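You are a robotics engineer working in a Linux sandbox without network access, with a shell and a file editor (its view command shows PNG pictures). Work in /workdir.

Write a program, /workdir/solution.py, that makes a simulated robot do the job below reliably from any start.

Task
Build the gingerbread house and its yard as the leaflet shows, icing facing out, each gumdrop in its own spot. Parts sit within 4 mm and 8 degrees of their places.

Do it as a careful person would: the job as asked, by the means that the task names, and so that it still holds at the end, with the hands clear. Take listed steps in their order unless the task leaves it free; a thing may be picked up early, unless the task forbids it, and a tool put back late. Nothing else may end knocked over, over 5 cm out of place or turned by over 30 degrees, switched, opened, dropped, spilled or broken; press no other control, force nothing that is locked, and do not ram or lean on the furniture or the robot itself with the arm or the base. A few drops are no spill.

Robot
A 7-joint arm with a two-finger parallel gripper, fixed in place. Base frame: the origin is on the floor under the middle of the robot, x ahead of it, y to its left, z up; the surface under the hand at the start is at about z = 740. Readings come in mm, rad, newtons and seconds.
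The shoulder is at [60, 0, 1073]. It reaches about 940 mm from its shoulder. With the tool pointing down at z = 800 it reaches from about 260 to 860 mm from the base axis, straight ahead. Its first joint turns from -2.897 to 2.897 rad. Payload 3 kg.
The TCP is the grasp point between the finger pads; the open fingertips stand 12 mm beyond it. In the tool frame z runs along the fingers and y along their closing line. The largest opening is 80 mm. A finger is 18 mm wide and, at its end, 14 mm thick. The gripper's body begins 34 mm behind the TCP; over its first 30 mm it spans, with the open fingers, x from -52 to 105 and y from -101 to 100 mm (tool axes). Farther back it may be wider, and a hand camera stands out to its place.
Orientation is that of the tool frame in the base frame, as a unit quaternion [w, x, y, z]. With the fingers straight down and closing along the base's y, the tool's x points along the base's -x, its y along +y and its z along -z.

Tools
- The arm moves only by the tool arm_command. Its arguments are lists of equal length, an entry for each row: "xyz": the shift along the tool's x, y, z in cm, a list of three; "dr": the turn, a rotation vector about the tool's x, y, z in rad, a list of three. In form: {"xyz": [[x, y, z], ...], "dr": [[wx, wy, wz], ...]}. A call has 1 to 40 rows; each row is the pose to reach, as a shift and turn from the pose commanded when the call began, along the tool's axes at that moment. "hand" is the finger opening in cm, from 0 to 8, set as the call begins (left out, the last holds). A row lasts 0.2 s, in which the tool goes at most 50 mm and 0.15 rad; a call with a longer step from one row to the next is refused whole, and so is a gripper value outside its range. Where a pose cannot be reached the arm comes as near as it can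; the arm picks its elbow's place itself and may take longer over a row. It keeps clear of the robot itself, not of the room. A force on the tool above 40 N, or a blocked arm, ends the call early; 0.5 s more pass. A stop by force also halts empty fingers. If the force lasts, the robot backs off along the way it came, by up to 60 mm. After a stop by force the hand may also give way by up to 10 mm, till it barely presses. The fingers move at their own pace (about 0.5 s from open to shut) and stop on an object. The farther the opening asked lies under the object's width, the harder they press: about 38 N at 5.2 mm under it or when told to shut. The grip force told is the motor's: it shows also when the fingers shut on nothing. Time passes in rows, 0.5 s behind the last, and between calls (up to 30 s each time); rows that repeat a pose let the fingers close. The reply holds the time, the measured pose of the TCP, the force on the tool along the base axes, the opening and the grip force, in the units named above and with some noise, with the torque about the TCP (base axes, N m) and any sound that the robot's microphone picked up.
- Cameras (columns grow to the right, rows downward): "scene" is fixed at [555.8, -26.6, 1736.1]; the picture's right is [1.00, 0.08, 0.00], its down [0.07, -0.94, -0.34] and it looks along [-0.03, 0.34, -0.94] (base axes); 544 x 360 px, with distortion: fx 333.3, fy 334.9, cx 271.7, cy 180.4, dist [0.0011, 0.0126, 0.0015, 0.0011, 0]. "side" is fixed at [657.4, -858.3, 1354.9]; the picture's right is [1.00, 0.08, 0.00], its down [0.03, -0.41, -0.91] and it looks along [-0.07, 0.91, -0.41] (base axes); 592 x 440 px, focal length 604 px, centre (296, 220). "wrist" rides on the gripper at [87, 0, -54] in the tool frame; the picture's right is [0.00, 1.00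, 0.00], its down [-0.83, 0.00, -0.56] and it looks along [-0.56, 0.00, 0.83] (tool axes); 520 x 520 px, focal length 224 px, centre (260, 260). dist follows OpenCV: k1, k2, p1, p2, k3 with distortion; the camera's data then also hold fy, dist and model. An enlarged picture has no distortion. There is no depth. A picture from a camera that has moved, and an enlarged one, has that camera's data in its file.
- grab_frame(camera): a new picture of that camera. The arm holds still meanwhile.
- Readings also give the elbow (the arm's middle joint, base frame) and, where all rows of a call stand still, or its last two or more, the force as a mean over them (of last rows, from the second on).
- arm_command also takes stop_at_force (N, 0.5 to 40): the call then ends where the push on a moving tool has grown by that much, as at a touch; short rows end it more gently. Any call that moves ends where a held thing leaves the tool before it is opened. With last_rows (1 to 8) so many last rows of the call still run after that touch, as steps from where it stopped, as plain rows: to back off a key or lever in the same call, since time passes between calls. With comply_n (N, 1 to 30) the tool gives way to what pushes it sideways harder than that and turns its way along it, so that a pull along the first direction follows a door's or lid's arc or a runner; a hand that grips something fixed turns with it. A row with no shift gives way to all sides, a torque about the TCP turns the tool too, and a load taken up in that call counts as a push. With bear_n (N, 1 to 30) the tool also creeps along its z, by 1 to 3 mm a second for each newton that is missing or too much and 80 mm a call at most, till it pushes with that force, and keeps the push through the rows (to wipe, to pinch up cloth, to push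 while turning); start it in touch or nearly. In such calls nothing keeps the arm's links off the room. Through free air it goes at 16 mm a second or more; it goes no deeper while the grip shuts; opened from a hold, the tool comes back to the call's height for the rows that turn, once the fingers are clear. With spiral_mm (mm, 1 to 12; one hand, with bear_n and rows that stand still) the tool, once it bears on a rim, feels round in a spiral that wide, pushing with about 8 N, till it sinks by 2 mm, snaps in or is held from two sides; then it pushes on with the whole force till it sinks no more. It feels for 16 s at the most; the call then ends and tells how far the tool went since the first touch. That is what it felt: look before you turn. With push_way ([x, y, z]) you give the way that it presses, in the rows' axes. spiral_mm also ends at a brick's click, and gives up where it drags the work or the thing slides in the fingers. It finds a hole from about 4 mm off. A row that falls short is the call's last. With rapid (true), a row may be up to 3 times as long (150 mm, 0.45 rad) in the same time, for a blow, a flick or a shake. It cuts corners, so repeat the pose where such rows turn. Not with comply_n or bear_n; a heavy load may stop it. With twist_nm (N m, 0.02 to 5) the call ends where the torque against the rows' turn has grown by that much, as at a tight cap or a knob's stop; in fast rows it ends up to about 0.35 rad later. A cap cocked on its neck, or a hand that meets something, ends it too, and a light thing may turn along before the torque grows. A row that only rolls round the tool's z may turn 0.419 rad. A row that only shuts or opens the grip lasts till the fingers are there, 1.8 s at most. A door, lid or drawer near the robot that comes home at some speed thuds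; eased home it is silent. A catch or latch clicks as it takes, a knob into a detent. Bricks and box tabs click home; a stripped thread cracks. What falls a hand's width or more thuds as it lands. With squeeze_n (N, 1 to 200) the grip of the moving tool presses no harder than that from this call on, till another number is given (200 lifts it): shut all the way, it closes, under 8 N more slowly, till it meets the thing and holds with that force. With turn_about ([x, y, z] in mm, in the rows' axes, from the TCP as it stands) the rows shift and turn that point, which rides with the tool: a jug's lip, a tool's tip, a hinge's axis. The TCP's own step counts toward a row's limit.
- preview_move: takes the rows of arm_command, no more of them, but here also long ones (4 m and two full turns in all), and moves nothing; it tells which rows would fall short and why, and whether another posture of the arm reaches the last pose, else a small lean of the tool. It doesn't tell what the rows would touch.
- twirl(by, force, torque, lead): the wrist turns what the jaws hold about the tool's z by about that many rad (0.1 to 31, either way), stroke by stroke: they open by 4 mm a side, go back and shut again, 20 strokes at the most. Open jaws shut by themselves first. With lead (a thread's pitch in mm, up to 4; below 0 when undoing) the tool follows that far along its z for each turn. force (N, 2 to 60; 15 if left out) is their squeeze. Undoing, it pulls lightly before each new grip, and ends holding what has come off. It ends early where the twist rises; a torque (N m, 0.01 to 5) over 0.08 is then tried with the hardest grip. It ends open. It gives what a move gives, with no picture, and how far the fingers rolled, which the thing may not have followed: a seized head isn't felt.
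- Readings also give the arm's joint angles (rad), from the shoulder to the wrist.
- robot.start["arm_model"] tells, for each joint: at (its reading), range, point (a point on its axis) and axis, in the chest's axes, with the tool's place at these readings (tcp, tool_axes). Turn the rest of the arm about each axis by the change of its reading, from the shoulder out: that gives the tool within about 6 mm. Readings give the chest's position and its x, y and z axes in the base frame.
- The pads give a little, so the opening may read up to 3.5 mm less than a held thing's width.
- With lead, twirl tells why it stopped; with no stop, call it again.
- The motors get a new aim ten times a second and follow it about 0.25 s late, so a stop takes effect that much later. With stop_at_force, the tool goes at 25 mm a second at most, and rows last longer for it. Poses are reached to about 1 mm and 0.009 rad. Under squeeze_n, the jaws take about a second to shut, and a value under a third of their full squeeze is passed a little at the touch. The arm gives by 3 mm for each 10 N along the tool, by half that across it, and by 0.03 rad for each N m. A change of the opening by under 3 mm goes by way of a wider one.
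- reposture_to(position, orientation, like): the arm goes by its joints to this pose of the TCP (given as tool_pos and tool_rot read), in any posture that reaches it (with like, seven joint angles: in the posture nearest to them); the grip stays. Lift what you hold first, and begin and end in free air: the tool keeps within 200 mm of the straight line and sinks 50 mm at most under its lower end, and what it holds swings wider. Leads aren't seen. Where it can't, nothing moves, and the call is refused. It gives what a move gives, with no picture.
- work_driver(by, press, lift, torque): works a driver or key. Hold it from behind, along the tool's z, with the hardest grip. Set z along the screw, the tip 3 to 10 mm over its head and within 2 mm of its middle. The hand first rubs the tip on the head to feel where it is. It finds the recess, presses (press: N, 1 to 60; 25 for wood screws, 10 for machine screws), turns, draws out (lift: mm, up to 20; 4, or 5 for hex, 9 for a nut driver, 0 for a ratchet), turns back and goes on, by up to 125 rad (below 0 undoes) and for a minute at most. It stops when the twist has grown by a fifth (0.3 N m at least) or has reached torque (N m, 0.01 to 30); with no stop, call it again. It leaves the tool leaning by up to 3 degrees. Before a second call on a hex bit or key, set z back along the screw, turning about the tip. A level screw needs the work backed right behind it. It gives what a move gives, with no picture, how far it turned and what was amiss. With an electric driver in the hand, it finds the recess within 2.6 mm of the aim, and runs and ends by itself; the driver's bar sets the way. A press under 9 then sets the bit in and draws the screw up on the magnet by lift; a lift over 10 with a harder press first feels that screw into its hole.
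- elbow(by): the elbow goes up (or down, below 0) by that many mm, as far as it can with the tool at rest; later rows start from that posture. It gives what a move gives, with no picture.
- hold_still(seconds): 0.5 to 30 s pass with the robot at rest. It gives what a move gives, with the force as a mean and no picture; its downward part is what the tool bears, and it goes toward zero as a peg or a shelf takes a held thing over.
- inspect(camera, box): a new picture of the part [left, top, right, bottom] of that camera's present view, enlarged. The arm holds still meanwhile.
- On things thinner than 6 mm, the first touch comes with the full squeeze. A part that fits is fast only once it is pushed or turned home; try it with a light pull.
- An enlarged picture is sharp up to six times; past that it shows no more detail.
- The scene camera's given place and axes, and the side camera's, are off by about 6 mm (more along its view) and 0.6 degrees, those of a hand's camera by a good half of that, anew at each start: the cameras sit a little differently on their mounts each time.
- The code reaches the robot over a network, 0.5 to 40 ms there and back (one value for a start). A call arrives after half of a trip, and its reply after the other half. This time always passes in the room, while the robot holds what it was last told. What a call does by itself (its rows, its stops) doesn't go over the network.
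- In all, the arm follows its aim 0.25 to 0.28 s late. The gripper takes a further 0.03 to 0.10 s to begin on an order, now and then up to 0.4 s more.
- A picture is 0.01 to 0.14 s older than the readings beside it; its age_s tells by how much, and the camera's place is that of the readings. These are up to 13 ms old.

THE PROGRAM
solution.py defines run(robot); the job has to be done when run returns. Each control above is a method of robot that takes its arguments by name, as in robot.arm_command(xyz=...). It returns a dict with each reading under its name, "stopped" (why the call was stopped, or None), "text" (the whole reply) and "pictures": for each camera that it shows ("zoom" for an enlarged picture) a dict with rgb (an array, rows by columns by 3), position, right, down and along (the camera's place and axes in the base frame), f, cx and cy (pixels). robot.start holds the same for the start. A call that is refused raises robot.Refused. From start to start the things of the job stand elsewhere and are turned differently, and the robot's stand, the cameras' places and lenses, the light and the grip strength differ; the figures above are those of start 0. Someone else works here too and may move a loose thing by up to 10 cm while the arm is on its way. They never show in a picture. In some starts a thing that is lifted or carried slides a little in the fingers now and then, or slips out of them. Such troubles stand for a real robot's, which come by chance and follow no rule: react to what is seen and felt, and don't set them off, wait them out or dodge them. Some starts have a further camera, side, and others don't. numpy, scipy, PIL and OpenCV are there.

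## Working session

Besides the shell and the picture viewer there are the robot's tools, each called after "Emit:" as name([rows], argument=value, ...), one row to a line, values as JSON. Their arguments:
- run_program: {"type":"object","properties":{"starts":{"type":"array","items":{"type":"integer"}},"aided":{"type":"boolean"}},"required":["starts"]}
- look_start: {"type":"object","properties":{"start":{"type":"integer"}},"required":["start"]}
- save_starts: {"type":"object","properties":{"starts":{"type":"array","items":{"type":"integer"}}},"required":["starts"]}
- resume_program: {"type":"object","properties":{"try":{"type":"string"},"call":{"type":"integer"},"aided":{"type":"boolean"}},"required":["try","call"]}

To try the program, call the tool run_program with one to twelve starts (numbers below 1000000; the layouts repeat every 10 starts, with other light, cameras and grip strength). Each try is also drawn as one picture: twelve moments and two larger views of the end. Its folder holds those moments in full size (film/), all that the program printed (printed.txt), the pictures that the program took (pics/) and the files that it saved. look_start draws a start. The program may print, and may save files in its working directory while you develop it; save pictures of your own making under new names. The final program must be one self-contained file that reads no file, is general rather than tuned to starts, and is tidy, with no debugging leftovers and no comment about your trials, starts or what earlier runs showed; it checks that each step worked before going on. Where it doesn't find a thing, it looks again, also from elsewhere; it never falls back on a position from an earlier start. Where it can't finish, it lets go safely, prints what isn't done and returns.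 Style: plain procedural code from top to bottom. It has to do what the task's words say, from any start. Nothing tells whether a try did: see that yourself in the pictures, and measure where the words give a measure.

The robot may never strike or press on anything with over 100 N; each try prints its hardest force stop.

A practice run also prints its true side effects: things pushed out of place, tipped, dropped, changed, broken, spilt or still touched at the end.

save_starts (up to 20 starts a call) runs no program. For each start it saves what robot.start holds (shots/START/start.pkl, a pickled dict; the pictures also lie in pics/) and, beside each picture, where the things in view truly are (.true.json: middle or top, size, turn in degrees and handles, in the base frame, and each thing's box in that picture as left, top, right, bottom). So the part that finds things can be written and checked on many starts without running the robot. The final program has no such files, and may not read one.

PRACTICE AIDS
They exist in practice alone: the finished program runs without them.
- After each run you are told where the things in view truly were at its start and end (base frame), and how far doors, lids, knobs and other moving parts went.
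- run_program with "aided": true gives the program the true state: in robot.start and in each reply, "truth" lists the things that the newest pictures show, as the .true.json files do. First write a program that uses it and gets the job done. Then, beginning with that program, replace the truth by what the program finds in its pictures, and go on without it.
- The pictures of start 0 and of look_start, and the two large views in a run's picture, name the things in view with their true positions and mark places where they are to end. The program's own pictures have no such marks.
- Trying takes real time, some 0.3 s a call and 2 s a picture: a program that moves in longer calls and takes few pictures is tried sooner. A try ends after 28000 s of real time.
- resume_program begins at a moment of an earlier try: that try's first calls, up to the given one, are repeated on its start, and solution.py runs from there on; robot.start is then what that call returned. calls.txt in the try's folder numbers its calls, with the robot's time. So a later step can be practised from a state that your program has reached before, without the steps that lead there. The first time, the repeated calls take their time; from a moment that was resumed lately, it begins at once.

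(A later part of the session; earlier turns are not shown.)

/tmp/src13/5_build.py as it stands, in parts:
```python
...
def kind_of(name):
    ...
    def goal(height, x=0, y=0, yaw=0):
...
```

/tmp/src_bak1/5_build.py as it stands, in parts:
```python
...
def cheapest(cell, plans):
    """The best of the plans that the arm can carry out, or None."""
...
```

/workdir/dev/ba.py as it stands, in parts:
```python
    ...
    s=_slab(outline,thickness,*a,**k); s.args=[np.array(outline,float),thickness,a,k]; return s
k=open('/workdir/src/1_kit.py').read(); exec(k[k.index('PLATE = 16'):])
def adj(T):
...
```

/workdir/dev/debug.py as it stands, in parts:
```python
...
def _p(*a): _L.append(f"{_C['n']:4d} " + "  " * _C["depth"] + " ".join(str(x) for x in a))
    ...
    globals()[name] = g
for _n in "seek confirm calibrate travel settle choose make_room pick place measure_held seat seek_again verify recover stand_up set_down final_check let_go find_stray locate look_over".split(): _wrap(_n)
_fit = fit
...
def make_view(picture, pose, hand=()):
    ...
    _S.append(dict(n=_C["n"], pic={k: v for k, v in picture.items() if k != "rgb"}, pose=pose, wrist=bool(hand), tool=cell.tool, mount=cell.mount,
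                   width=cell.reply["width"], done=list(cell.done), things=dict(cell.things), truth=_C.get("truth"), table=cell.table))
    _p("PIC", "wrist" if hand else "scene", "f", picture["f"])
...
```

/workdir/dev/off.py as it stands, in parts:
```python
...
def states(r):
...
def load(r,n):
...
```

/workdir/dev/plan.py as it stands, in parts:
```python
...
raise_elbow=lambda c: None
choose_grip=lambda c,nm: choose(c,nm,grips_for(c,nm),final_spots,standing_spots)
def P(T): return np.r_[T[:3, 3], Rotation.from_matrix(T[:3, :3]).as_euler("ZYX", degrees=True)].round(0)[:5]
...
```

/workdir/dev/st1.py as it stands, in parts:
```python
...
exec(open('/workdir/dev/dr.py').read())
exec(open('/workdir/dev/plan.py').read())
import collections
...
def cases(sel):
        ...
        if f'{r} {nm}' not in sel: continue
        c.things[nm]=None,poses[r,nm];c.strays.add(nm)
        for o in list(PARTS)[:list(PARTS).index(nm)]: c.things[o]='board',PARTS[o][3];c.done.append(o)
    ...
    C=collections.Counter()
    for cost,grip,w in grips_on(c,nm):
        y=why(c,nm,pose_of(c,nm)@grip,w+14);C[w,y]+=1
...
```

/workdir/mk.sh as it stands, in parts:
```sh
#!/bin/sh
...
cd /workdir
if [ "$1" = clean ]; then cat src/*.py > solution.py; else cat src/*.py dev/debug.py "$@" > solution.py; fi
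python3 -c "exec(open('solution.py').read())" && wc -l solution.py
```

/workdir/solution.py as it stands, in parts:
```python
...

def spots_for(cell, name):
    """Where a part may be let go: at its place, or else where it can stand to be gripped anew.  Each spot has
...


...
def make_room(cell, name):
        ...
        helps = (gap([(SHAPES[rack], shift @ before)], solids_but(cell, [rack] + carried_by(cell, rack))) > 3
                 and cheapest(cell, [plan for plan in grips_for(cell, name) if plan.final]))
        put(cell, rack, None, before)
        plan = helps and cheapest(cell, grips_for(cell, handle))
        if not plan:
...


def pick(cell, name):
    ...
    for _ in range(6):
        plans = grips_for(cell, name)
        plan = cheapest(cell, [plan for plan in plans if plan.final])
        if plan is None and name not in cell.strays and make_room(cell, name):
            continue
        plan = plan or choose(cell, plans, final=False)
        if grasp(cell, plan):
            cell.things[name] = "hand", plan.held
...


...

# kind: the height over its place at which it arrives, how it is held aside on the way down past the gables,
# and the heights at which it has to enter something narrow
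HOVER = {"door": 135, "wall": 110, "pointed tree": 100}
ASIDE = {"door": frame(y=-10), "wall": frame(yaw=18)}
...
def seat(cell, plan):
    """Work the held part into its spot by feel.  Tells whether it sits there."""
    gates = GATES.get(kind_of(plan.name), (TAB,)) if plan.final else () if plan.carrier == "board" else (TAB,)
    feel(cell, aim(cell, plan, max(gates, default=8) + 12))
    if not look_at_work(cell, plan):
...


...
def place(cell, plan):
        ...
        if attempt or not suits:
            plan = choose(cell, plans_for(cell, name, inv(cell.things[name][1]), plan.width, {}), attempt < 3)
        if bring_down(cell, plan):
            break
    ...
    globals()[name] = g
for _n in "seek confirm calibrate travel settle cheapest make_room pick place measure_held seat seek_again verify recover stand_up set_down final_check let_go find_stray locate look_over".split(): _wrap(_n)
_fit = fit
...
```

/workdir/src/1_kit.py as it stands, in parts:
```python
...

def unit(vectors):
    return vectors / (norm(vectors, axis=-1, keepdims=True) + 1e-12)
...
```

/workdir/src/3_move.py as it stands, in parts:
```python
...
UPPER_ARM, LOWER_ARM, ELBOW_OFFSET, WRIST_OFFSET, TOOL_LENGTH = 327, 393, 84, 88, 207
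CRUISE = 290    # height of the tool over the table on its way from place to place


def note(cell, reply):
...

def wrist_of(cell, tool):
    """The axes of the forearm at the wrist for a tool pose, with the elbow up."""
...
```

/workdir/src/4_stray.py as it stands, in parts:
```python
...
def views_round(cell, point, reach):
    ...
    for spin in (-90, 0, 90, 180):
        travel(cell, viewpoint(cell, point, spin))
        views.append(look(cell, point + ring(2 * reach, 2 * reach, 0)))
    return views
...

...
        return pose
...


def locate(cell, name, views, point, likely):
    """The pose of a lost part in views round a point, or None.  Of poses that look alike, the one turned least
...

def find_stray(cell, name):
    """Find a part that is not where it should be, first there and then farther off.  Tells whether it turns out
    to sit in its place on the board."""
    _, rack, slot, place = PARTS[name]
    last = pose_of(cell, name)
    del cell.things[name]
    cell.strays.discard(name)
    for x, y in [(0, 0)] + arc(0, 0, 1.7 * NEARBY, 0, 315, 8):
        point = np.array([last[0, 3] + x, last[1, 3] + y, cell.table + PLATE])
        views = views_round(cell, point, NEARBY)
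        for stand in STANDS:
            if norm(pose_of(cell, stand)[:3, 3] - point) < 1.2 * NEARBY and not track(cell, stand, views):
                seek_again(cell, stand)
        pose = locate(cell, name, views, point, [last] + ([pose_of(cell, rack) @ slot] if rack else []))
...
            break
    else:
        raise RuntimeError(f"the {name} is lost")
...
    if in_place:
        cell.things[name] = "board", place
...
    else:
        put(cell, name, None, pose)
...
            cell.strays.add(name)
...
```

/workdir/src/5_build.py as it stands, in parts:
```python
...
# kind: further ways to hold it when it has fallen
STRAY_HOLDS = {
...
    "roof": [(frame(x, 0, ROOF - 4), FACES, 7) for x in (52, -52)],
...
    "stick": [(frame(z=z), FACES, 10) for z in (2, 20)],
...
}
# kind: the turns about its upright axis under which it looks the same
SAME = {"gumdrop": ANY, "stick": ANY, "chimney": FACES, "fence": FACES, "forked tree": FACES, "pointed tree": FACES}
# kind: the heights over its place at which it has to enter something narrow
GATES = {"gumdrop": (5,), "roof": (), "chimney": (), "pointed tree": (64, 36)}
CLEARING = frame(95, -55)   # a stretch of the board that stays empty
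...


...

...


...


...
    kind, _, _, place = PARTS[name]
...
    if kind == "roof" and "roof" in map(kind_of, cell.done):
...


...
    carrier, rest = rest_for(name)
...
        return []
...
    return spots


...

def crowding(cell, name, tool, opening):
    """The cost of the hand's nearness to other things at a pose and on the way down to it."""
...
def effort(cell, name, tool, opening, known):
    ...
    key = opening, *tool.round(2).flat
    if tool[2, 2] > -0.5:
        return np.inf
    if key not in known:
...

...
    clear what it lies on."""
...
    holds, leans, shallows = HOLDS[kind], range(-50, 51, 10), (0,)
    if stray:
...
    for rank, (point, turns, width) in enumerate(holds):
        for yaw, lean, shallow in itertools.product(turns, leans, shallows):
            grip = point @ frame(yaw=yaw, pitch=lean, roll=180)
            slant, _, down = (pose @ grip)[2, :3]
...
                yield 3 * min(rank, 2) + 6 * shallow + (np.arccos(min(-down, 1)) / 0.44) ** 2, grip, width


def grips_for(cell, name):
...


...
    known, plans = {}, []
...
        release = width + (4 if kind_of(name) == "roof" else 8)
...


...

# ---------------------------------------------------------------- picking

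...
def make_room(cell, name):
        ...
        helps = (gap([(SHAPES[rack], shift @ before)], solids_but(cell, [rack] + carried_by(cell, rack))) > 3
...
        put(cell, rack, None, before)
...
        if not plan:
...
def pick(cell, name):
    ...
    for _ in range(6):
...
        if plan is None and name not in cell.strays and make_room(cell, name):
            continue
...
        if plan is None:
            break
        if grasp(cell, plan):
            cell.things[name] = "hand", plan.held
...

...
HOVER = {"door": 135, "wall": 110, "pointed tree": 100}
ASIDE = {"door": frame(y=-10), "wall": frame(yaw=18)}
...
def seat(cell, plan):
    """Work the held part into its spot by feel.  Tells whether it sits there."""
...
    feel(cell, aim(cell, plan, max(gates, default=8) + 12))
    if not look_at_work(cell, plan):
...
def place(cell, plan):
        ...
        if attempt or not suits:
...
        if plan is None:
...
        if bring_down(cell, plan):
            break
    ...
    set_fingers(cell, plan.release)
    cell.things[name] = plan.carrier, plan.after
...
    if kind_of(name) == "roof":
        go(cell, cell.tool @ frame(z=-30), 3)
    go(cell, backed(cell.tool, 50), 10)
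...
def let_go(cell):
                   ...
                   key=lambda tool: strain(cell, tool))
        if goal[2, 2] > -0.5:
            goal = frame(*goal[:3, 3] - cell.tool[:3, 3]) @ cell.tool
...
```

```bash
cd /workdir && cp -r src /tmp/src_bak1 && python3 - <<'E'
s=open('src/5_build.py').read()
a=s.index('def spots_for');b=s.index('def crowding')
s=s[:a]+'''def likenesses(cell, name):
    """The turns under which a part looks the same."""
    turns = [frame(yaw=turn) for turn in SAME.get(kind_of(name), (0,))]
    if kind_of(name) == "stick" and name in cell.strays:
        turns += [turn @ frame(z=40, pitch=180) for turn in turns]
    return turns


def make_spot(carrier, at, after, gates, final=False, stray=False, cost=0):
    """A spot is a part's pose on a carrier as it is let go and afterward, and the heights over that at which
    it has to enter something narrow."""
    return SimpleNamespace(carrier=carrier, at=at, after=after, gates=gates, final=final, stray=stray, cost=cost)


def final_spots(cell, name):
    """A part's place.  The second roof is let go steeper than it will lie, to leave room for a finger at the ridge."""
    kind, _, _, place = PARTS[name]
    poses = [place @ turn for turn in likenesses(cell, name)]
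    if kind == "roof" and "roof" in map(kind_of, cell.done):
        poses = [place @ frame(0, 3.5, 1.5, roll=15) @ frame(y=-3.5)]
    return [make_spot("board", pose, place, GATES.get(kind, (TAB,)), final=True) for pose in poses]


def standing_spots(cell, name):
    """Where a part can stand to be gripped anew.  A wall that lay flat is held by its top and its tab,
    so it has to stand on its side in a gable's slot."""
    carrier, rest = rest_for(name)
    if cell.things[name][0] == carrier and name not in cell.strays:
        return []
    rests = [rest] if kind_of(name) in SAME else [rest, rest @ frame(yaw=180)]
    spots = [make_spot(carrier, rest @ turn, rest, (TAB,) * (carrier in RACKS))
             for rest in rests for turn in likenesses(cell, name)]
    for yaw, pitch in itertools.product(FACES, (90, -90)) if kind_of(name) == "wall" else ():
        pose = rest_for("back gable")[1] @ frame(z=30.8, yaw=yaw, pitch=pitch) @ frame(z=-26.8)
        spots.append(make_spot(carrier, pose, pose, (TAB,), stray=True, cost=30))
    return spots


def lying_spots(cell, name):
    """Where a part can be laid flat so that the next grip can stand it up."""
    shape, spots = shape_of(name), []
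    flat = frame(z=shape.high[1], roll=np.copysign(90, pose_of(cell, name)[2, 1])) @ frame(z=-shape.high[2] / 2)
    for (carrier, middle), yaw in itertools.product(FLOORS, range(0, 360, 45)):
        pose = middle @ frame(yaw=yaw) @ flat
        then = SimpleNamespace(**{**vars(cell), "things": {**cell.things, name: (carrier, pose)}, "strays": {name}})
        if gap([(shape, pose_of(then, name))], solids_but(then, [name, carrier])) > 5:
            onward = plans_for(then, name, grips_for(then, name), final_spots(then, name) + standing_spots(then, name))
            spots += [make_spot(carrier, pose, pose, (), stray=True, cost=plan.cost) for plan in onward[:1]]
    return spots


'''+s[b:]
a=s.index('def plans_for');b=s.index('# ---------------------------------------------------------------- picking')
s=s[:a]+'''def holds_on(cell, name):
    """Cost, grip and width of each way to hold a part; a grip is the tool's pose in the part's axes.  A part that
    has fallen may be held from any side, and with no more than the lower corners of the pads, so that the fingers
    clear what it lies on."""
    kind, pose, stray = kind_of(name), pose_of(cell, name), name in cell.strays
    holds, leans, shallows = HOLDS[kind], range(-50, 51, 10), (0,)
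    if stray:
        holds, leans, shallows = holds + STRAY_HOLDS.get(kind, []), range(-180, 180, 10), (0, 0.5, 0.8)
    for rank, (point, turns, width) in enumerate(holds):
        for yaw, lean, shallow in itertools.product(turns, leans, shallows):
            grip = point @ frame(yaw=yaw, pitch=lean, roll=180)
            slant, _, down = (pose @ grip)[2, :3]
            grip = grip @ frame(9.25 * np.clip(3 * slant, -1, 1) * shallow, 0, -12 * shallow)
            if down < -0.5 and (not stray or gap(whole_hand(grip, width + 4), [(SHAPES[kind], np.eye(4))]) > 0):
                yield 3 * min(rank, 2) + 6 * shallow + (np.arccos(min(-down, 1)) / 0.44) ** 2, grip, width


def grips_for(cell, name):
    """The holds that leave the hand room where a part is, each with the tool's pose there."""
    known, pose = {}, pose_of(cell, name)
    grips = [(cost + effort(cell, name, pose @ grip, width + 14, known), grip, width, [pose @ grip])
             for cost, grip, width in holds_on(cell, name)]
    return [grip for grip in grips if grip[0] < np.inf]


def plans_for(cell, name, grips, spots):
    """The pairs of a grip and a spot that leave the hand room there, the best first."""
    known, plans = {}, []
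    for (cost, grip, width, tools), spot in itertools.product(grips, spots):
        release = width + (4 if kind_of(name) == "roof" else 8)
        tools = tools + [pose_of(cell, spot.carrier) @ spot.at @ grip]
        cost += spot.cost + effort(cell, name, tools[-1], release, known)
        if cost < np.inf:
            cost += abs(to_polar(cell, tools[0])[5] - to_polar(cell, tools[-1])[5]) / 500
            plans.append(SimpleNamespace(**{**vars(spot), "cost": cost}, name=name, grip=grip, width=width,
                                         release=release, tools=tools, lost=False))
    return sorted(plans, key=lambda plan: plan.cost)


def choose(cell, name, grips, *kinds_of_spots):
    """The best plan that the arm can carry out, with the first kind of spots that has one, or None."""
    raise_elbow(cell)
    plans = (plan for spots in kinds_of_spots for plan in plans_for(cell, name, grips, spots(cell, name))[:40])
    return next((plan for plan in plans if reachable(cell, plan.tools)), None)


'''+s[b:]
s=s.replace('''                 and cheapest(cell, [plan for plan in grips_for(cell, name) if plan.final]))''','''                 and choose(cell, name, grips_for(cell, name), final_spots))''')
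s=s.replace('''plan = helps and cheapest(cell, grips_for(cell, handle))''','''plan = helps and choose(cell, handle, grips_for(cell, handle), final_spots)''')
s=s.replace('''        plans = grips_for(cell, name)
        plan = cheapest(cell, [plan for plan in plans if plan.final])
        if plan is None and name not in cell.strays and make_room(cell, name):
            continue
        plan = plan or choose(cell, plans, final=False)
''','''        grips = grips_for(cell, name)
        plan = choose(cell, name, grips, final_spots)
        if plan is None and name not in cell.strays and make_room(cell, name):
            continue
        plan = plan or choose(cell, name, grips, standing_spots, lying_spots)
        if plan is None:
            break
''')
s=s.replace('''            plan = choose(cell, plans_for(cell, name, inv(cell.things[name][1]), plan.width, {}), attempt < 3)
''','''            order = (final_spots, standing_spots) if attempt < 3 else (standing_spots, final_spots)
            plan = choose(cell, name, [(0, inv(cell.things[name][1]), plan.width, [])], *order, lying_spots)
        if plan is None:
            raise RuntimeError(f"the hand has no room to set the {name} down")
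''')
s=s.replace('''    cell.things[name] = plan.carrier, plan.after
    if plan.rank < 2:
        cell.strays.discard(name)
''','''    cell.things[name] = plan.carrier, plan.after
    cell.strays = cell.strays | {name} if plan.stray else cell.strays - {name}
''')
s=s.replace('''    gates = GATES.get(kind_of(plan.name), (TAB,)) if plan.final else () if plan.carrier == "board" else (TAB,)
''','''    gates = plan.gates
''')
s=s.replace('''# kind: the height over its place at which it arrives, how it is held aside on the way down past the gables,
# and the heights at which it has to enter something narrow
''','''# kind: the height over its place at which it arrives, and how it is held aside on the way down past the gables
''')
s=s.replace('''GATES = {"gumdrop": (5,), "roof": (), "chimney": (), "pointed tree": (64, 36)}
''','')
s=s.replace('''CLEARING = frame(95, -55)   # a stretch of the board that stays empty
''','''# kind: the heights over its place at which it has to enter something narrow
GATES = {"gumdrop": (5,), "roof": (), "chimney": (), "pointed tree": (64, 36)}
CLEARING = frame(95, -55)   # a stretch of the board that stays empty
FLOORS = ("board", frame(75, -35)), ("house rack", frame(0, 85)), ("house rack", frame(0, -85))
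''')
a=s.index('STRAY_HOLDS = {');b=s.index('# kind: the turns about')
s=s[:a]+'''STRAY_HOLDS = {
    "gable": [(frame(z=92), FACES, 7), (frame(z=-11), EDGES, 60),
              *[(frame(65.5 * side, 0, 48.5, pitch=45 * side), EDGES, 6.5) for side in (1, -1)]],
    "wall": [(frame(32, 0, 45), FACES, 7), (frame(-32, 0, 45), FACES, 7), (frame(z=-11), EDGES, 52),
             *[(frame(x, 0, 22, pitch=90), EDGES, 63) for x in (0, 15, -15)]],
    "door": [(frame(z=23), EDGES, 30), (frame(z=34), FACES, 7), (frame(z=5), EDGES, 30)],
    "gumdrop": [(frame(z=11), FACES, 18.5)],
    "roof": [(frame(x, 0, ROOF - 4), FACES, 7) for x in (52, -52)],
    "forked tree": [(frame(z=36.5), EDGES, 47), (frame(z=-11), EDGES, 36)],
    "pointed tree": [(frame(z=36.5), EDGES, 47), (frame(z=64), EDGES, 29), (frame(z=1), EDGES, 59)],
    "stick": [(frame(z=z), FACES, 10) for z in (2, 20)],
    "fence": [(frame(z=5), EDGES, 60)],
}
'''+s[b:]
open('src/5_build.py','w').write(s)

s=open('src/4_stray.py').read()
a=s.index('def locate')
s=s[:a]+'''def at_rest(cell, name, pose):
    """A pose that is nearly flat or upright, made exactly so and set on the table or stand that it nearly touches."""
    points, axis = shape_of(name).points, abs(pose[2, :3]).argmax()
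    up = pose[:3, axis] * np.sign(pose[2, axis])
    if up[2] < 0.998:
        return pose
    middle = frame(*moved(pose, points).mean(0))
    pose = middle @ as_pose(np.r_[0, 0, 0, np.cross(up, [0, 0, 1])]) @ inv(middle) @ pose
    over = (moved(pose, points)[:, 2].min() - cell.table + PLATE / 2) % PLATE - PLATE / 2
    return raised(pose, -over) if abs(over) < 2 else pose


'''+s[a:]
a=s.index('def find_stray')
s=s[:a]+'''def find_stray(cell, name):
    """Find a part that is not where it should be, first there and then farther off.  Tells whether it turns out
    to sit in its place on the board."""
    _, rack, slot, place = PARTS[name]
    last = pose_of(cell, name)
    del cell.things[name]
    cell.strays.discard(name)
    for x, y in [(0, 0)] + arc(0, 0, 1.7 * NEARBY, 0, 315, 8):
        point = np.array([last[0, 3] + x, last[1, 3] + y, cell.table + PLATE])
        views = views_round(cell, point, NEARBY)
        for stand in STANDS:
            if norm(pose_of(cell, stand)[:3, 3] - point) < 1.2 * NEARBY and not track(cell, stand, views):
                seek_again(cell, stand)
        pose = locate(cell, name, views, point, [last] + ([pose_of(cell, rack) @ slot] if rack else []))
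        if pose is not None:
            break
    else:
        raise RuntimeError(f"the {name} is lost")
    pose = at_rest(cell, name, pose)
    in_place = misplacement(name, pose, pose_of(cell, "board") @ place) < 2.5
    if in_place:
        cell.things[name] = "board", place
    elif rack and max(apart(pose, pose_of(cell, rack) @ slot)) < 2:
        cell.things[name] = rack, slot
    else:
        put(cell, name, None, pose)
        if rack or pose[2, 2] < 0.999:
            cell.strays.add(name)
    return in_place
'''
open('src/4_stray.py','w').write(s)

s=open('dev/debug.py').read().replace('settle cheapest make_room','settle choose make_room')
open('dev/debug.py','w').write(s)
s=open('dev/plan.py').read().replace('choose(c,grips_for(c,nm))','choose(c,nm,grips_for(c,nm),final_spots,standing_spots)')
open('dev/plan.py','w').write(s)
E
cat > dev/st2.py <<'E'
# chain of plans for each drop
import sys; sel=sys.argv[1:]; sys.argv=sys.argv[:1]
exec(open('/workdir/dev/st1.py').read())
def chain(c,nm):
    o=[];t=time.time()
    for _ in range(5):
        q=choose(c,nm,grips_for(c,nm),final_spots,standing_spots,lying_spots)
        if not q: o.append('NONE');break
        o.append(f"{'FINAL' if q.final else 'lie' if not q.gates and q.stray else 'side' if q.stray else 'rest'} c{q.cost:.0f} w{q.width} lean {[round(np.degrees(np.arccos(-T[2,2]))) for T in q.tools]}")
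        if q.final: break
        c.things[nm]=q.carrier,q.after;c.strays={nm} if q.stray else set()
    return ' > '.join(o)+f' {time.time()-t:.0f}s'
if sel:
  for r,nm,c in cases([f'{r} {n}' for r,n in poses if r in sel and poses[r,n][2,2]<.99]):
    c.things[nm]=None,at_rest(c,nm,c.things[nm][1])
    print(r,nm,chain(c,nm),flush=True)
E
export OMP_NUM_THREADS=1; (python3 dev/st2.py 18.2 18.9 > /tmp/a.txt 2>&1 & python3 dev/st2.py 18.6 18.14 > /tmp/b.txt 2>&1; wait); cat /tmp/a.txt /tmp/b.txt
```

```text
18.2 left wall lie c78 w52 lean [21, 0] > side c60 w63 lean [40, 50] > rest c15 w7 lean [30, 60] > FINAL c1 w7 lean [0, 0] 40s
18.2 pointed tree NONE 32s
18.9 left wall lie c81 w52 lean [20, 0] > side c62 w63 lean [40, 50] > rest c12 w7 lean [40, 50] > FINAL c1 w7 lean [0, 0] 41s
18.9 forked tree NONE 23s
18.6 right wall rest c46 w7 lean [49, 0] > FINAL c1 w7 lean [0, 0] 4s
18.6 right stick FINAL c8 w10 lean [30, 60] 3s
18.14 left stick FINAL c14 w10 lean [50, 40] 3s
18.14 door FINAL c12 w30 lean [32, 30] 4s
18.14 pointed tree lie c33 w59 lean [14, 0] > FINAL c20 w29 lean [50, 40] 42s
```

```bash
cd /workdir && sed -i 's/c.things\[nm\]=None,poses\[r,nm\]/c.things[nm]=None,at_rest(c,nm,poses[r,nm])/; s/grips_on(c,nm)/holds_on(c,nm)/; s/for s in spots_for(c,nm): C\[w,.put.,s.rank/for s in final_spots(c,nm)+standing_spots(c,nm): C[w,"put",s.final/' dev/st1.py && OMP_NUM_THREADS=1 python3 dev/st1.py "18.2 pointed tree" "18.9 forked tree"
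cat > /tmp/t.py <<'E'
import sys; sys.argv=sys.argv[:1]
exec(open('/workdir/dev/st1.py').read())
for r,nm,c in cases(["18.9 forked tree"]):
    S=lying_spots(c,nm);print(len(S))
    C=collections.Counter()
    for cost,grip,w,_ in grips_for(c,nm):
        for s in S[:3]: C[w,why(c,nm,pose_of(c,s.carrier)@s.at@grip,w+8)]+=1
    print(C)
    for yaw in (0,90,180,270):
        c.things[nm]='house rack',frame(0,85,3.375,yaw=yaw,roll=90)@frame(z=-32);C=collections.Counter()
        for cost,grip,w in holds_on(c,nm):
            y=why(c,nm,pose_of(c,nm)@grip,w+14);C[w,y]+=1
            if y=='ok':
                for s in final_spots(c,nm)+standing_spots(c,nm): C[w,"put",s.final,why(c,nm,pose_of(c,s.carrier)@s.at@grip,w+8)]+=1
        print(yaw,dict(C))
E
OMP_NUM_THREADS=1 python3 /tmp/t.py
```

```text
18.2 pointed tree {(47, '0 yard rack'): 16, (47, '2 left stick'): 8, (47, 'strain'): 48, (29, '0 right stick'): 8, (29, 'strain'): 38, (29, '0 left stick'): 8, (59, '2 left stick'): 4, (59, '0 yard rack'): 10, (59, '3 right stick'): 1, (59, 'strain'): 54, (59, '4 right fence'): 1}
18.9 forked tree {(47, '2 pointed tree'): 16, (47, '0 table'): 8, (47, 'ok'): 6, (47, 'put', True, 'tilt'): 12, (47, 'put', False, 'tilt'): 12, (47, 'strain'): 36, (36, '2 left stick'): 8, (36, '2 pointed tree'): 12, (36, '0 yard rack'): 2, (36, 'strain'): 24}
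19
Counter({(47, '0 board'): 18})
0 {(47, '0 house rack'): 40, (47, 'ok'): 12, (47, 'put', True, '2 back gable'): 3, (47, 'put', True, '2 right roof'): 1, (47, 'put', False, 'strain'): 4, (47, 'put', False, '4 left fence'): 1, (47, 'put', True, 'ok'): 2, (47, 'put', False, '2 left stick'): 3, (47, 'put', True, 'tilt'): 18, (47, 'put', False, 'tilt'): 16, (47, 'strain'): 12, (47, '4 house rack'): 1, (47, '4 table'): 1, (36, 'ok'): 8, (36, 'put', True, '0 table'): 6, (36, 'put', False, 'strain'): 4, (36, 'put', False, '0 table'): 4, (36, '0 house rack'): 18, (36, 'put', True, 'tilt'): 10, (36, 'put', False, 'tilt'): 8, (36, 'strain'): 6, (36, '4 house rack'): 1, (36, '4 table'): 1}
90 {(47, '0 house rack'): 48, (47, 'ok'): 16, (47, 'put', True, '2 back gable'): 4, (47, 'put', True, '2 right roof'): 1, (47, 'put', False, 'strain'): 5, (47, 'put', False, '4 left fence'): 1, (47, 'put', True, 'ok'): 3, (47, 'put', False, '2 left stick'): 4, (47, 'put', True, 'tilt'): 24, (47, 'put', False, 'tilt'): 22, (47, '4 table'): 2, (36, 'ok'): 11, (36, 'put', True, '0 table'): 6, (36, 'put', False, 'strain'): 4, (36, 'put', False, '0 table'): 4, (36, '0 house rack'): 20, (36, 'put', True, 'tilt'): 16, (36, 'put', False, 'tilt'): 14, (36, '4 table'): 2, (36, '4 house rack'): 1}
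180 {(47, 'strain'): 12, (47, '0 house rack'): 40, (47, 'ok'): 12, (47, 'put', True, 'tilt'): 22, (47, 'put', False, 'strain'): 2, (47, 'put', False, '2 left stick'): 2, (47, 'put', False, 'tilt'): 20, (47, '4 house rack'): 1, (47, '4 table'): 1, (47, 'put', True, '2 back gable'): 1, (47, 'put', True, 'ok'): 1, (36, 'strain'): 2, (36, '0 house rack'): 20, (36, 'ok'): 10, (36, 'put', True, '0 table'): 6, (36, 'put', False, 'strain'): 4, (36, 'put', False, '0 table'): 4, (36, 'put', True, 'tilt'): 14, (36, 'put', False, 'tilt'): 12, (36, '4 house rack'): 1, (36, '4 table'): 1}
270 {(47, '0 house rack'): 48, (47, 'ok'): 16, (47, 'put', True, '2 back gable'): 4, (47, 'put', True, '2 right roof'): 1, (47, 'put', False, 'strain'): 5, (47, 'put', False, '4 left fence'): 1, (47, 'put', True, 'ok'): 3, (47, 'put', False, '2 left stick'): 4, (47, 'put', True, 'tilt'): 24, (47, 'put', False, 'tilt'): 22, (47, '4 table'): 2, (36, 'ok'): 11, (36, 'put', True, '0 table'): 6, (36, 'put', False, 'strain'): 4, (36, 'put', False, '0 table'): 4, (36, '0 house rack'): 20, (36, 'put', True, 'tilt'): 16, (36, 'put', False, 'tilt'): 14, (36, '4 table'): 2, (36, '4 house rack'): 1}
```

```bash
cd /workdir && python3 - <<'E'
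s=open('src/5_build.py').read()
a=s.index('def holds_on');b=s.index('def grips_for')
s=s[:a]+'''def shallow_grips(grip, up):
    """A grip drawn back until only the lower corners of the pads reach under the grasp point, with its cost."""
    slant, _, down = up @ grip[:3, :3]
    for bite in (7, 4.2, 2.6) if down < -0.4 else ():
        x = (9.25 - 0.7 * bite) * np.clip(3 * slant, -1, 1)
        yield 6 - bite / 2, grip @ frame(x, 0, (9.25 * abs(slant) - x * slant - bite) / down - 12)


def holds_on(cell, name):
    """Cost, grip and width of each way to hold a part; a grip is the tool's pose in the part's axes.  A part that
    has fallen may be held from any side, and so shallowly that the fingers clear what it lies on."""
    kind, pose, stray = kind_of(name), pose_of(cell, name), name in cell.strays
    holds, leans = HOLDS[kind], range(-50, 51, 10)
    if stray:
        holds, leans = holds + STRAY_HOLDS.get(kind, []), range(-180, 180, 10)
    for rank, (point, turns, width) in enumerate(holds):
        for yaw, lean in itertools.product(turns, leans):
            full = point @ frame(yaw=yaw, pitch=lean, roll=180)
            tilt = np.degrees(np.arccos(np.clip(-(pose @ full)[2, 2], -1, 1)))
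            if tilt > MOST_TILT:
                continue
            for cost, grip in [(0, full), *(shallow_grips(full, upper_axis(pose)) if stray else ())]:
                if not stray or gap(whole_hand(grip, width + 4), [(SHAPES[kind], np.eye(4))]) > 0:
                    yield cost + 3 * min(rank, 2) + (tilt / 25) ** 2, grip, width


'''+s[b:]
s=s.replace('''    if tool[2, 2] > -0.5:
        return np.inf''','''    if too_tilted(tool):
        return np.inf''').replace('''        if goal[2, 2] > -0.5:''','''        if too_tilted(goal):''')
s=s.replace('''            tilt = np.degrees(np.arccos(np.clip(-(pose @ full)[2, 2], -1, 1)))
            if tilt > MOST_TILT:
''','''            if tilt_of(pose @ full) > MOST_TILT:
''').replace('(tilt / 25) ** 2','(tilt_of(pose @ grip) / 25) ** 2').replace('too_tilted(tool)','tilt_of(tool) > MOST_TILT').replace('too_tilted(goal)','tilt_of(goal) > MOST_TILT')
open('src/5_build.py','w').write(s)
s=open('src/3_move.py').read()
s=s.replace('''CRUISE = 290    # height of the tool over the table on its way from place to place
''','''CRUISE = 290    # height of the tool over the table on its way from place to place
MOST_TILT = 59  # degrees that the tool may lean
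''').replace('''def wrist_of''','''def tilt_of(tool):
    return np.degrees(np.arccos(np.clip(-tool[2, 2], -1, 1)))


def wrist_of''')
open('src/3_move.py','w').write(s)
s=open('src/4_stray.py').read()
s=s.replace('''    points, axis = shape_of(name).points, abs(pose[2, :3]).argmax()
    up = pose[:3, axis] * np.sign(pose[2, axis])
''','''    points, up = shape_of(name).points, pose[:3, :3] @ upper_axis(pose)
''')
open('src/4_stray.py','w').write(s)
s=open('src/1_kit.py').read()
s=s.replace('''def unit(''','''def upper_axis(pose):
    """The one of a pose's own axes, either way, that points most nearly up."""
    return np.eye(3)[abs(pose[2, :3]).argmax()] * np.sign(pose[2, :3])


def unit(''')
open('src/1_kit.py','w').write(s)
E
export OMP_NUM_THREADS=1; (python3 dev/st2.py 18.2 18.9 > /tmp/a.txt 2>&1 & python3 dev/st2.py 18.6 18.14 > /tmp/b.txt 2>&1; wait); cat /tmp/a.txt /tmp/b.txt
```

```text
18.2 left wall lie c77 w52 lean [21, 0] > side c59 w63 lean [40, 50] > rest c16 w7 lean [40, 50] > FINAL c1 w7 lean [0, 0] 50s
18.2 pointed tree NONE 35s
18.9 left wall lie c75 w52 lean [10, 30] > side c61 w63 lean [40, 50] > rest c11 w7 lean [40, 50] > FINAL c1 w7 lean [0, 0] 56s
18.9 forked tree lie c32 w47 lean [10, 30] > FINAL c17 w47 lean [40, 50] 31s
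18.6 right wall NONE 61s
18.6 right stick FINAL c15 w10 lean [40, 50] 4s
18.14 left stick FINAL c13 w10 lean [50, 40] 4s
18.14 door FINAL c10 w30 lean [32, 30] 6s
18.14 pointed tree lie c32 w29 lean [5, 10] > FINAL c19 w29 lean [50, 40] 55s
```

```bash
cd /workdir && python3 - <<'E'
s=open('src/1_kit.py').read()
a=s.index('def upper_axis');b=s.index('def unit(')
s=s[:a]+'''def nearest_axis(vector):
    return np.eye(3)[abs(vector).argmax()] * np.sign(vector)


'''+s[b:]
open('src/1_kit.py','w').write(s)
s=open('src/4_stray.py').read().replace('upper_axis(pose)','nearest_axis(pose[2, :3])')
open('src/4_stray.py','w').write(s)
s=open('src/5_build.py').read().replace('shallow_grips(full, upper_axis(pose))','shallow_grips(full, pose[2, :3])')
s=s.replace('slant, _, down = up @ grip[:3, :3]','slant, _, down = nearest_axis(up - up @ grip[:3, 1] * grip[:3, 1]) @ grip[:3, :3]')
open('src/5_build.py','w').write(s)
E
cat > dev/x4.py <<'E'

# resume helper: state from a pickle embedded below, then only the named parts
import base64, zlib
def survey(cell):
    s = pickle.loads(zlib.decompress(base64.b64decode(_STATE)))
    cell.things, cell.done, cell.mount, cell.table, cell.calibrated = s["things"], s["done"], s["mount"], s["table"], True
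    cell.strays = set(s.get("strays", ()))
    _C["cell"] = cell
    for name in carried_by(cell, "hand"):
        if not holding(cell): find_stray(cell, name)
def build_order(cell): return _NAMES
def look_over(cell): pass
_run2 = _run
def _run(robot):
    s = pickle.loads(zlib.decompress(base64.b64decode(_STATE)))
    robot.start = dict(robot.start)
    robot.start.setdefault("arm_model", s["arm_model"])
    robot.start["pictures"] = {k: robot.r.grab_frame(camera=k)["pictures"][k] for k in ("wrist", "scene")}
    robot.start.update({k: v for k, v in robot.r.hold_still(seconds=0.5).items() if k != "pictures"})
    _run2(robot)
E
cat > rs.py <<'E'
# rs.py RUN.START picnumber part... : build a resume program with the belief at that picture
exec(open('/workdir/dev/off.py').read())
import base64,zlib,os
s=states(sys.argv[1])[int(sys.argv[2])];s={k:s[k] for k in ('things','done','mount','table','strays') if k in s}
s['arm_model']=pickle.load(open(sorted(glob.glob('/workdir/shots/*/start.pkl'))[0],'rb'))['arm_model']
open('/tmp/state.py','w').write(f"_STATE={base64.b64encode(zlib.compress(pickle.dumps(s)))!r}\n_NAMES={sys.argv[3:]!r}\n")
os.system('/workdir/mk.sh /tmp/state.py dev/x4.py')
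E
sed -i 's/done=list(cell.done),/done=list(cell.done), strays=set(cell.strays),/' dev/debug.py
OMP_NUM_THREADS=1 python3 dev/st2.py 18.6; python3 rs.py 17.11 69 "front gable"
```

```text
18.6 right wall rest c46 w7 lean [49, 0] > FINAL c1 w7 lean [0, 0] 4s
18.6 right stick FINAL c15 w10 lean [40, 50] 4s
1607 solution.py
```

Emit:
resume_program(try="017_start11", call=68, aided=true)

```text
start 11: the program ran to its end; ended at 203 s after 50 calls; force stops 0; side effects: none; picture: runs/019_start11/film.png
truly, at the start (base frame, mm): snow board middle [258.0, 452.0, 748.0], turned 101.0 degrees; side wall cookie middle [-13.0, 429.0, 778.0], turned -11.0 degrees; gable cookie middle [23.0, 609.0, 803.0], turned -11.0 degrees; roof cookie middle [5.0, 519.0, 786.0], turned -11.0 degrees; fence cookie middle [459.0, 470.0, 766.0], turned 3.0 degrees; peppermint stick middle [506.0, 532.0, 776.0], turned 3.0 degrees; side wall cookie middle [-4.0, 474.0, 778.0], turned -11.0 degrees; gable cookie middle [32.0, 654.0, 803.0], turned -11.0 degrees; roof cookie middle [14.0, 564.0, 786.0], turned -11.0 degrees; fence cookie middle [549.0, 475.0, 766.0], turned 3.0 degrees; peppermint stick middle [556.0, 535.0, 776.0], turned 3.0 degrees; door cookie middle [451.0, 529.0, 773.0], turned 3.0 degrees; forked tree cookie middle [453.0, 589.0, 783.0], turned 3.0 degrees; pointed tree cookie middle [543.0, 594.0, 790.0], turned 3.0 degrees; candy chimney middle [457.0, 658.0, 760.0], turned -47.0 degrees; red gumdrop middle [679.0, 479.0, 751.0], turned -51.0 degrees
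truly, at the end (base frame, mm): snow board middle [258.0, 453.0, 748.0], turned 101.0 degrees; side wall cookie middle [-13.0, 429.0, 778.0], turned -11.0 degrees; gable cookie middle [274.0, 425.0, 803.0], turned 102.0 degrees; roof cookie middle [5.0, 519.0, 786.0], turned -11.0 degrees; fence cookie middle [459.0, 470.0, 766.0], turned 3.0 degrees; peppermint stick middle [506.0, 532.0, 776.0], turned 3.0 degrees; side wall cookie middle [-4.0, 474.0, 778.0], turned -11.0 degrees; gable cookie middle [185.0, 409.0, 803.0], turned -79.0 degrees; roof cookie middle [14.0, 564.0, 786.0], turned -11.0 degrees; fence cookie middle [549.0, 475.0, 766.0], turned 3.0 degrees; peppermint stick middle [556.0, 535.0, 776.0], turned 3.0 degrees; door cookie middle [451.0, 529.0, 773.0], turned 3.0 degrees; forked tree cookie middle [453.0, 589.0, 783.0], turned 3.0 degrees; pointed tree cookie middle [543.0, 594.0, 790.0], turned 3.0 degrees; candy chimney middle [457.0, 658.0, 760.0], turned -47.0 degrees; red gumdrop middle [679.0, 479.0, 751.0], turned -51.0 degrees
The house and its yard are built.
real 81 cpu 27
```

```bash
cd /workdir && python3 lg.py 19 0 80 | grep -v 'fit gable 1'
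```

```text
0 >find_stray front gable
1 . 8 [22.7 608.8 897.1] F [0.1 -0.1 1.3] w 0.1 STOP  1: the held thing left the tool; the commanded pose is now the measured one 
1 <travel False [1.312 0.415 0.302 2.021 0.07 0.684 1.733] [-70.29 -0.32 132.91 -1.45 9.63 14.91]
3 . 20 [26.3 539.7 1028.9] F [0.3 0.2 -1.1] w 0.1 
5 . 16 [92.4 613.7 1031.3] F [-0.7 0.4 0.2] w 0.1 
7 . 16 [18.3 678.1 1029.0] F [-0.7 -0.5 -0.4] w 0.1 
8 fit house rack 5 [-0.19 -0.08 -0.01] share 0.83 
8 >locate front gable _ _ _
8 <locate [30.2 617.2 758.6 -11.9 0.1 -89.8]
8 <find_stray False
8 >pick front gable
8 <choose None
9 <choose front gable cost 35.5 grip [66.9 -10.8 49.9 -14. -44.1 -80.1] board -135.0 False
10 . 18 [105.7 652.7 831.1] F [-0.9 0.5 0.2] w 20.0 {h2.05}
11 . 2 [106.2 652.9 811.9] F [0.2 1.1 0.1] w 20.0
12 . 12 [105.7 652.7 769.7] F [-0.1 -0.8 0.3] w 20.0 {s5}
12 <settle True [-0.03 -0.56 0.51 -0.08 -0.09 0.06] n=0
13 . 3 [105.7 652.6 769.7] F [0.3 0.8 -0.4] w 6.2 {h0.0} 
14 . 10 [106.4 651.3 829.5] F [0.6 0.2 -0.4] w 6.2 T[0.5 0. 0.8] 90
14 >place front gable 
15 INHAND [0.15 -0.33 0.08 0.17 0.09 -0.29] best share 0.84 fits 3
16 . 22 [330.8 493.9 813.2] F [0.1 0.2 -0.6] w 6.2 T[0.7 -0.7 1. ] 90
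17 INHAND [0. 0.12 -0.06 -0.02 0.07 0.23] best share 0.87 fits 3
18 fit board 2 [-0.07 0.14 -0.08] share 0.85 
19 . 7 [332.5 493.0 789.9] F [0.2 -0.9 -0.5] w 6.2 {s5} T[0.6 -0.5 0.1] 90
20 INHAND [0.04 -0.03 -0.05 -0. 0.05 0.03] best share 0.87 fits 3
21 fit board 2 [0.18 -0.1 0.12] share 0.81 
22 <settle True [0.58 0.33 -0.16 -0.08 0.07 -0.12] n=1
23 . 6 [333.2 492.9 769.7] F [0.1 -0.9 -0.5] w 6.2 {s2.5} STOP 6 T[0.8 0.3 0.3] 90 
24 . 3 [333.2 492.9 769.7] F [0.9 0.9 -1.0] w 13.9 {h1.45} T[0.2 0.3 1.1] 90 
25 . 6 [332.9 493.9 819.3] F [0.2 0.7 -0.3] w 13.9
26 fit board 3 [0.94 -1.12 -0.15] share 0.71 
26 >pick front gable
27 <choose front gable cost 27.6 grip [-67.6 -12.2 50.6 -59.3 27. -127.5] board 0.0 True
28 . 27 [223.0 569.6 831.4] F [0.6 0.8 0.1] w 19.9 {h2.05}
29 . 2 [222.0 569.9 813.1] F [0.1 -0.1 -0.6] w 19.9
30 . 12 [222.2 570.8 772.7] F [0.5 0.5 0.1] w 19.9 {s5}
31 <settle True [-0.17 0.08 -0.23 -0.13 0.09 0.28] n=1
32 . 3 [222.2 570.8 771.7] F [0.5 -0.1 0.2] w 5.7 {h0.0} 
33 . 10 [222.1 571.3 830.9] F [0.1 0.1 -0.7] w 5.7 T[0.8 -0.2 0.9] 90
33 >place front gable 
34 INHAND [0.14 -0.32 0.5 0.11 0.13 -0.36] best share 0.8 fits 16
35 . 30 [300.7 361.0 853.0] F [-0.5 0.0 0.6] w 5.7 T[0.1 -0.3 -0. ] 0
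36 INHAND [-0.54 -0.37 1.37 -0. 0.03 0.35] best share 0.71 fits 56
37 fit board 2 [-0.45 0.46 0.24] share 0.9 
38 . 8 [300.3 359.3 828.1] F [0.3 0.6 -0.6] w 5.7 {s5} T[-0.8 -1.5 -0.3] 0
39 INHAND [-0.04 0.14 0.12 0.11 -0.04 0.17] best share 0.77 fits 22
40 fit board 2 [0.35 0.31 0.19] share 0.89 
41 . 3 [300.4 360.4 822.0] F [-0.2 0.5 0.4] w 5.7 {s5} T[-0.8 -1.3 0.1] 0
42 <settle True [0.01 -0.06 0.26 0.31 -0.02 0.1 ] n=1
43 . 5 [299.5 361.1 812.3] F [-1.1 0.2 0.7] w 5.7 {s5} T[-1.4 -1.2 0.2] 0
44 . 7 [300.3 360.5 807.3] F [-0.7 0.2 1.0] w 5.7 {s7} STOP 6 T[-0.7 -0.5 1.2] 1 
45 . 3 [300.3 360.5 807.3] F [0.7 0.1 -0.7] w 15.0 {h1.45} T[-0.7 -0.5 0.2] 0 
46 . 6 [306.2 326.5 842.0] F [-0.4 -0.2 -0.2] w 15.0
47 fit board 3 [0.01 -0.05 -0.06] share 0.83 
```

View /workdir/runs/019_start11/film.png

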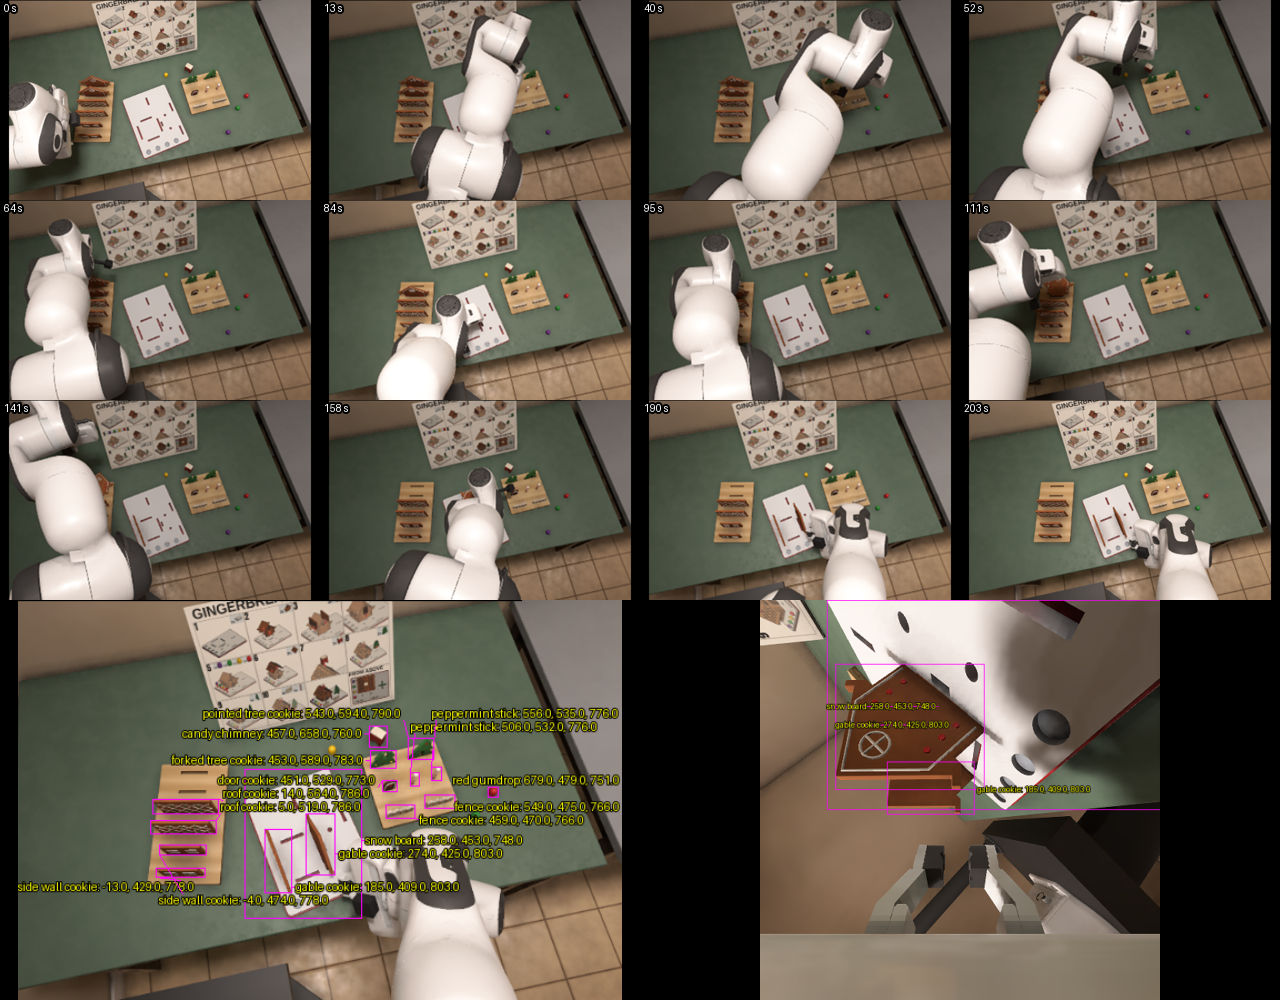

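```bash
cd /workdir && python3 - <<'E'
s=open('src/4_stray.py').read()
s=s.replace("        travel(cell, viewpoint(cell, point, spin))\n","        travel(cell, viewpoint(cell, point, spin), hand=4)\n")
open('src/4_stray.py','w').write(s)
E
cat > dev/x5.py <<'E'

_pick0, _install0, _dropped = pick, install, set()
def pick(cell, name):
    plan = _pick0(cell, name)
    if not hasattr(cell, "rng"): cell.rng = np.random.default_rng(int(cell.table * 1e4))
    if name not in _dropped and cell.rng.random() < {"gumdrop": .3, "fence": .5, "stick": .5}.get(kind_of(name), .7):
        k = 20 if PARTS[name][1] is None else 3
        go(cell, raised(cell.tool, cell.rng.uniform(-25, 0)) @ frame(y=cell.rng.normal() * 2, roll=cell.rng.normal() * 2, pitch=cell.rng.normal() * k))
        set_fingers(cell, plan.width + 10); go(cell, raised(cell.tool, 30)); set_fingers(cell, 0); _p("DROP", name)
    _dropped.add(name)
    return plan
def install(cell, name):
    try: _install0(cell, name)
    except RuntimeError as e:
        print("FAIL", _C["n"], e); _p("FAIL", e); let_go(cell)
        if kind_of(name) in ("gable",): raise
        if cell.things.get(name, [0])[0] == "hand": del cell.things[name]
E
./mk.sh dev/x5.py
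```

```text
1602 solution.py
```

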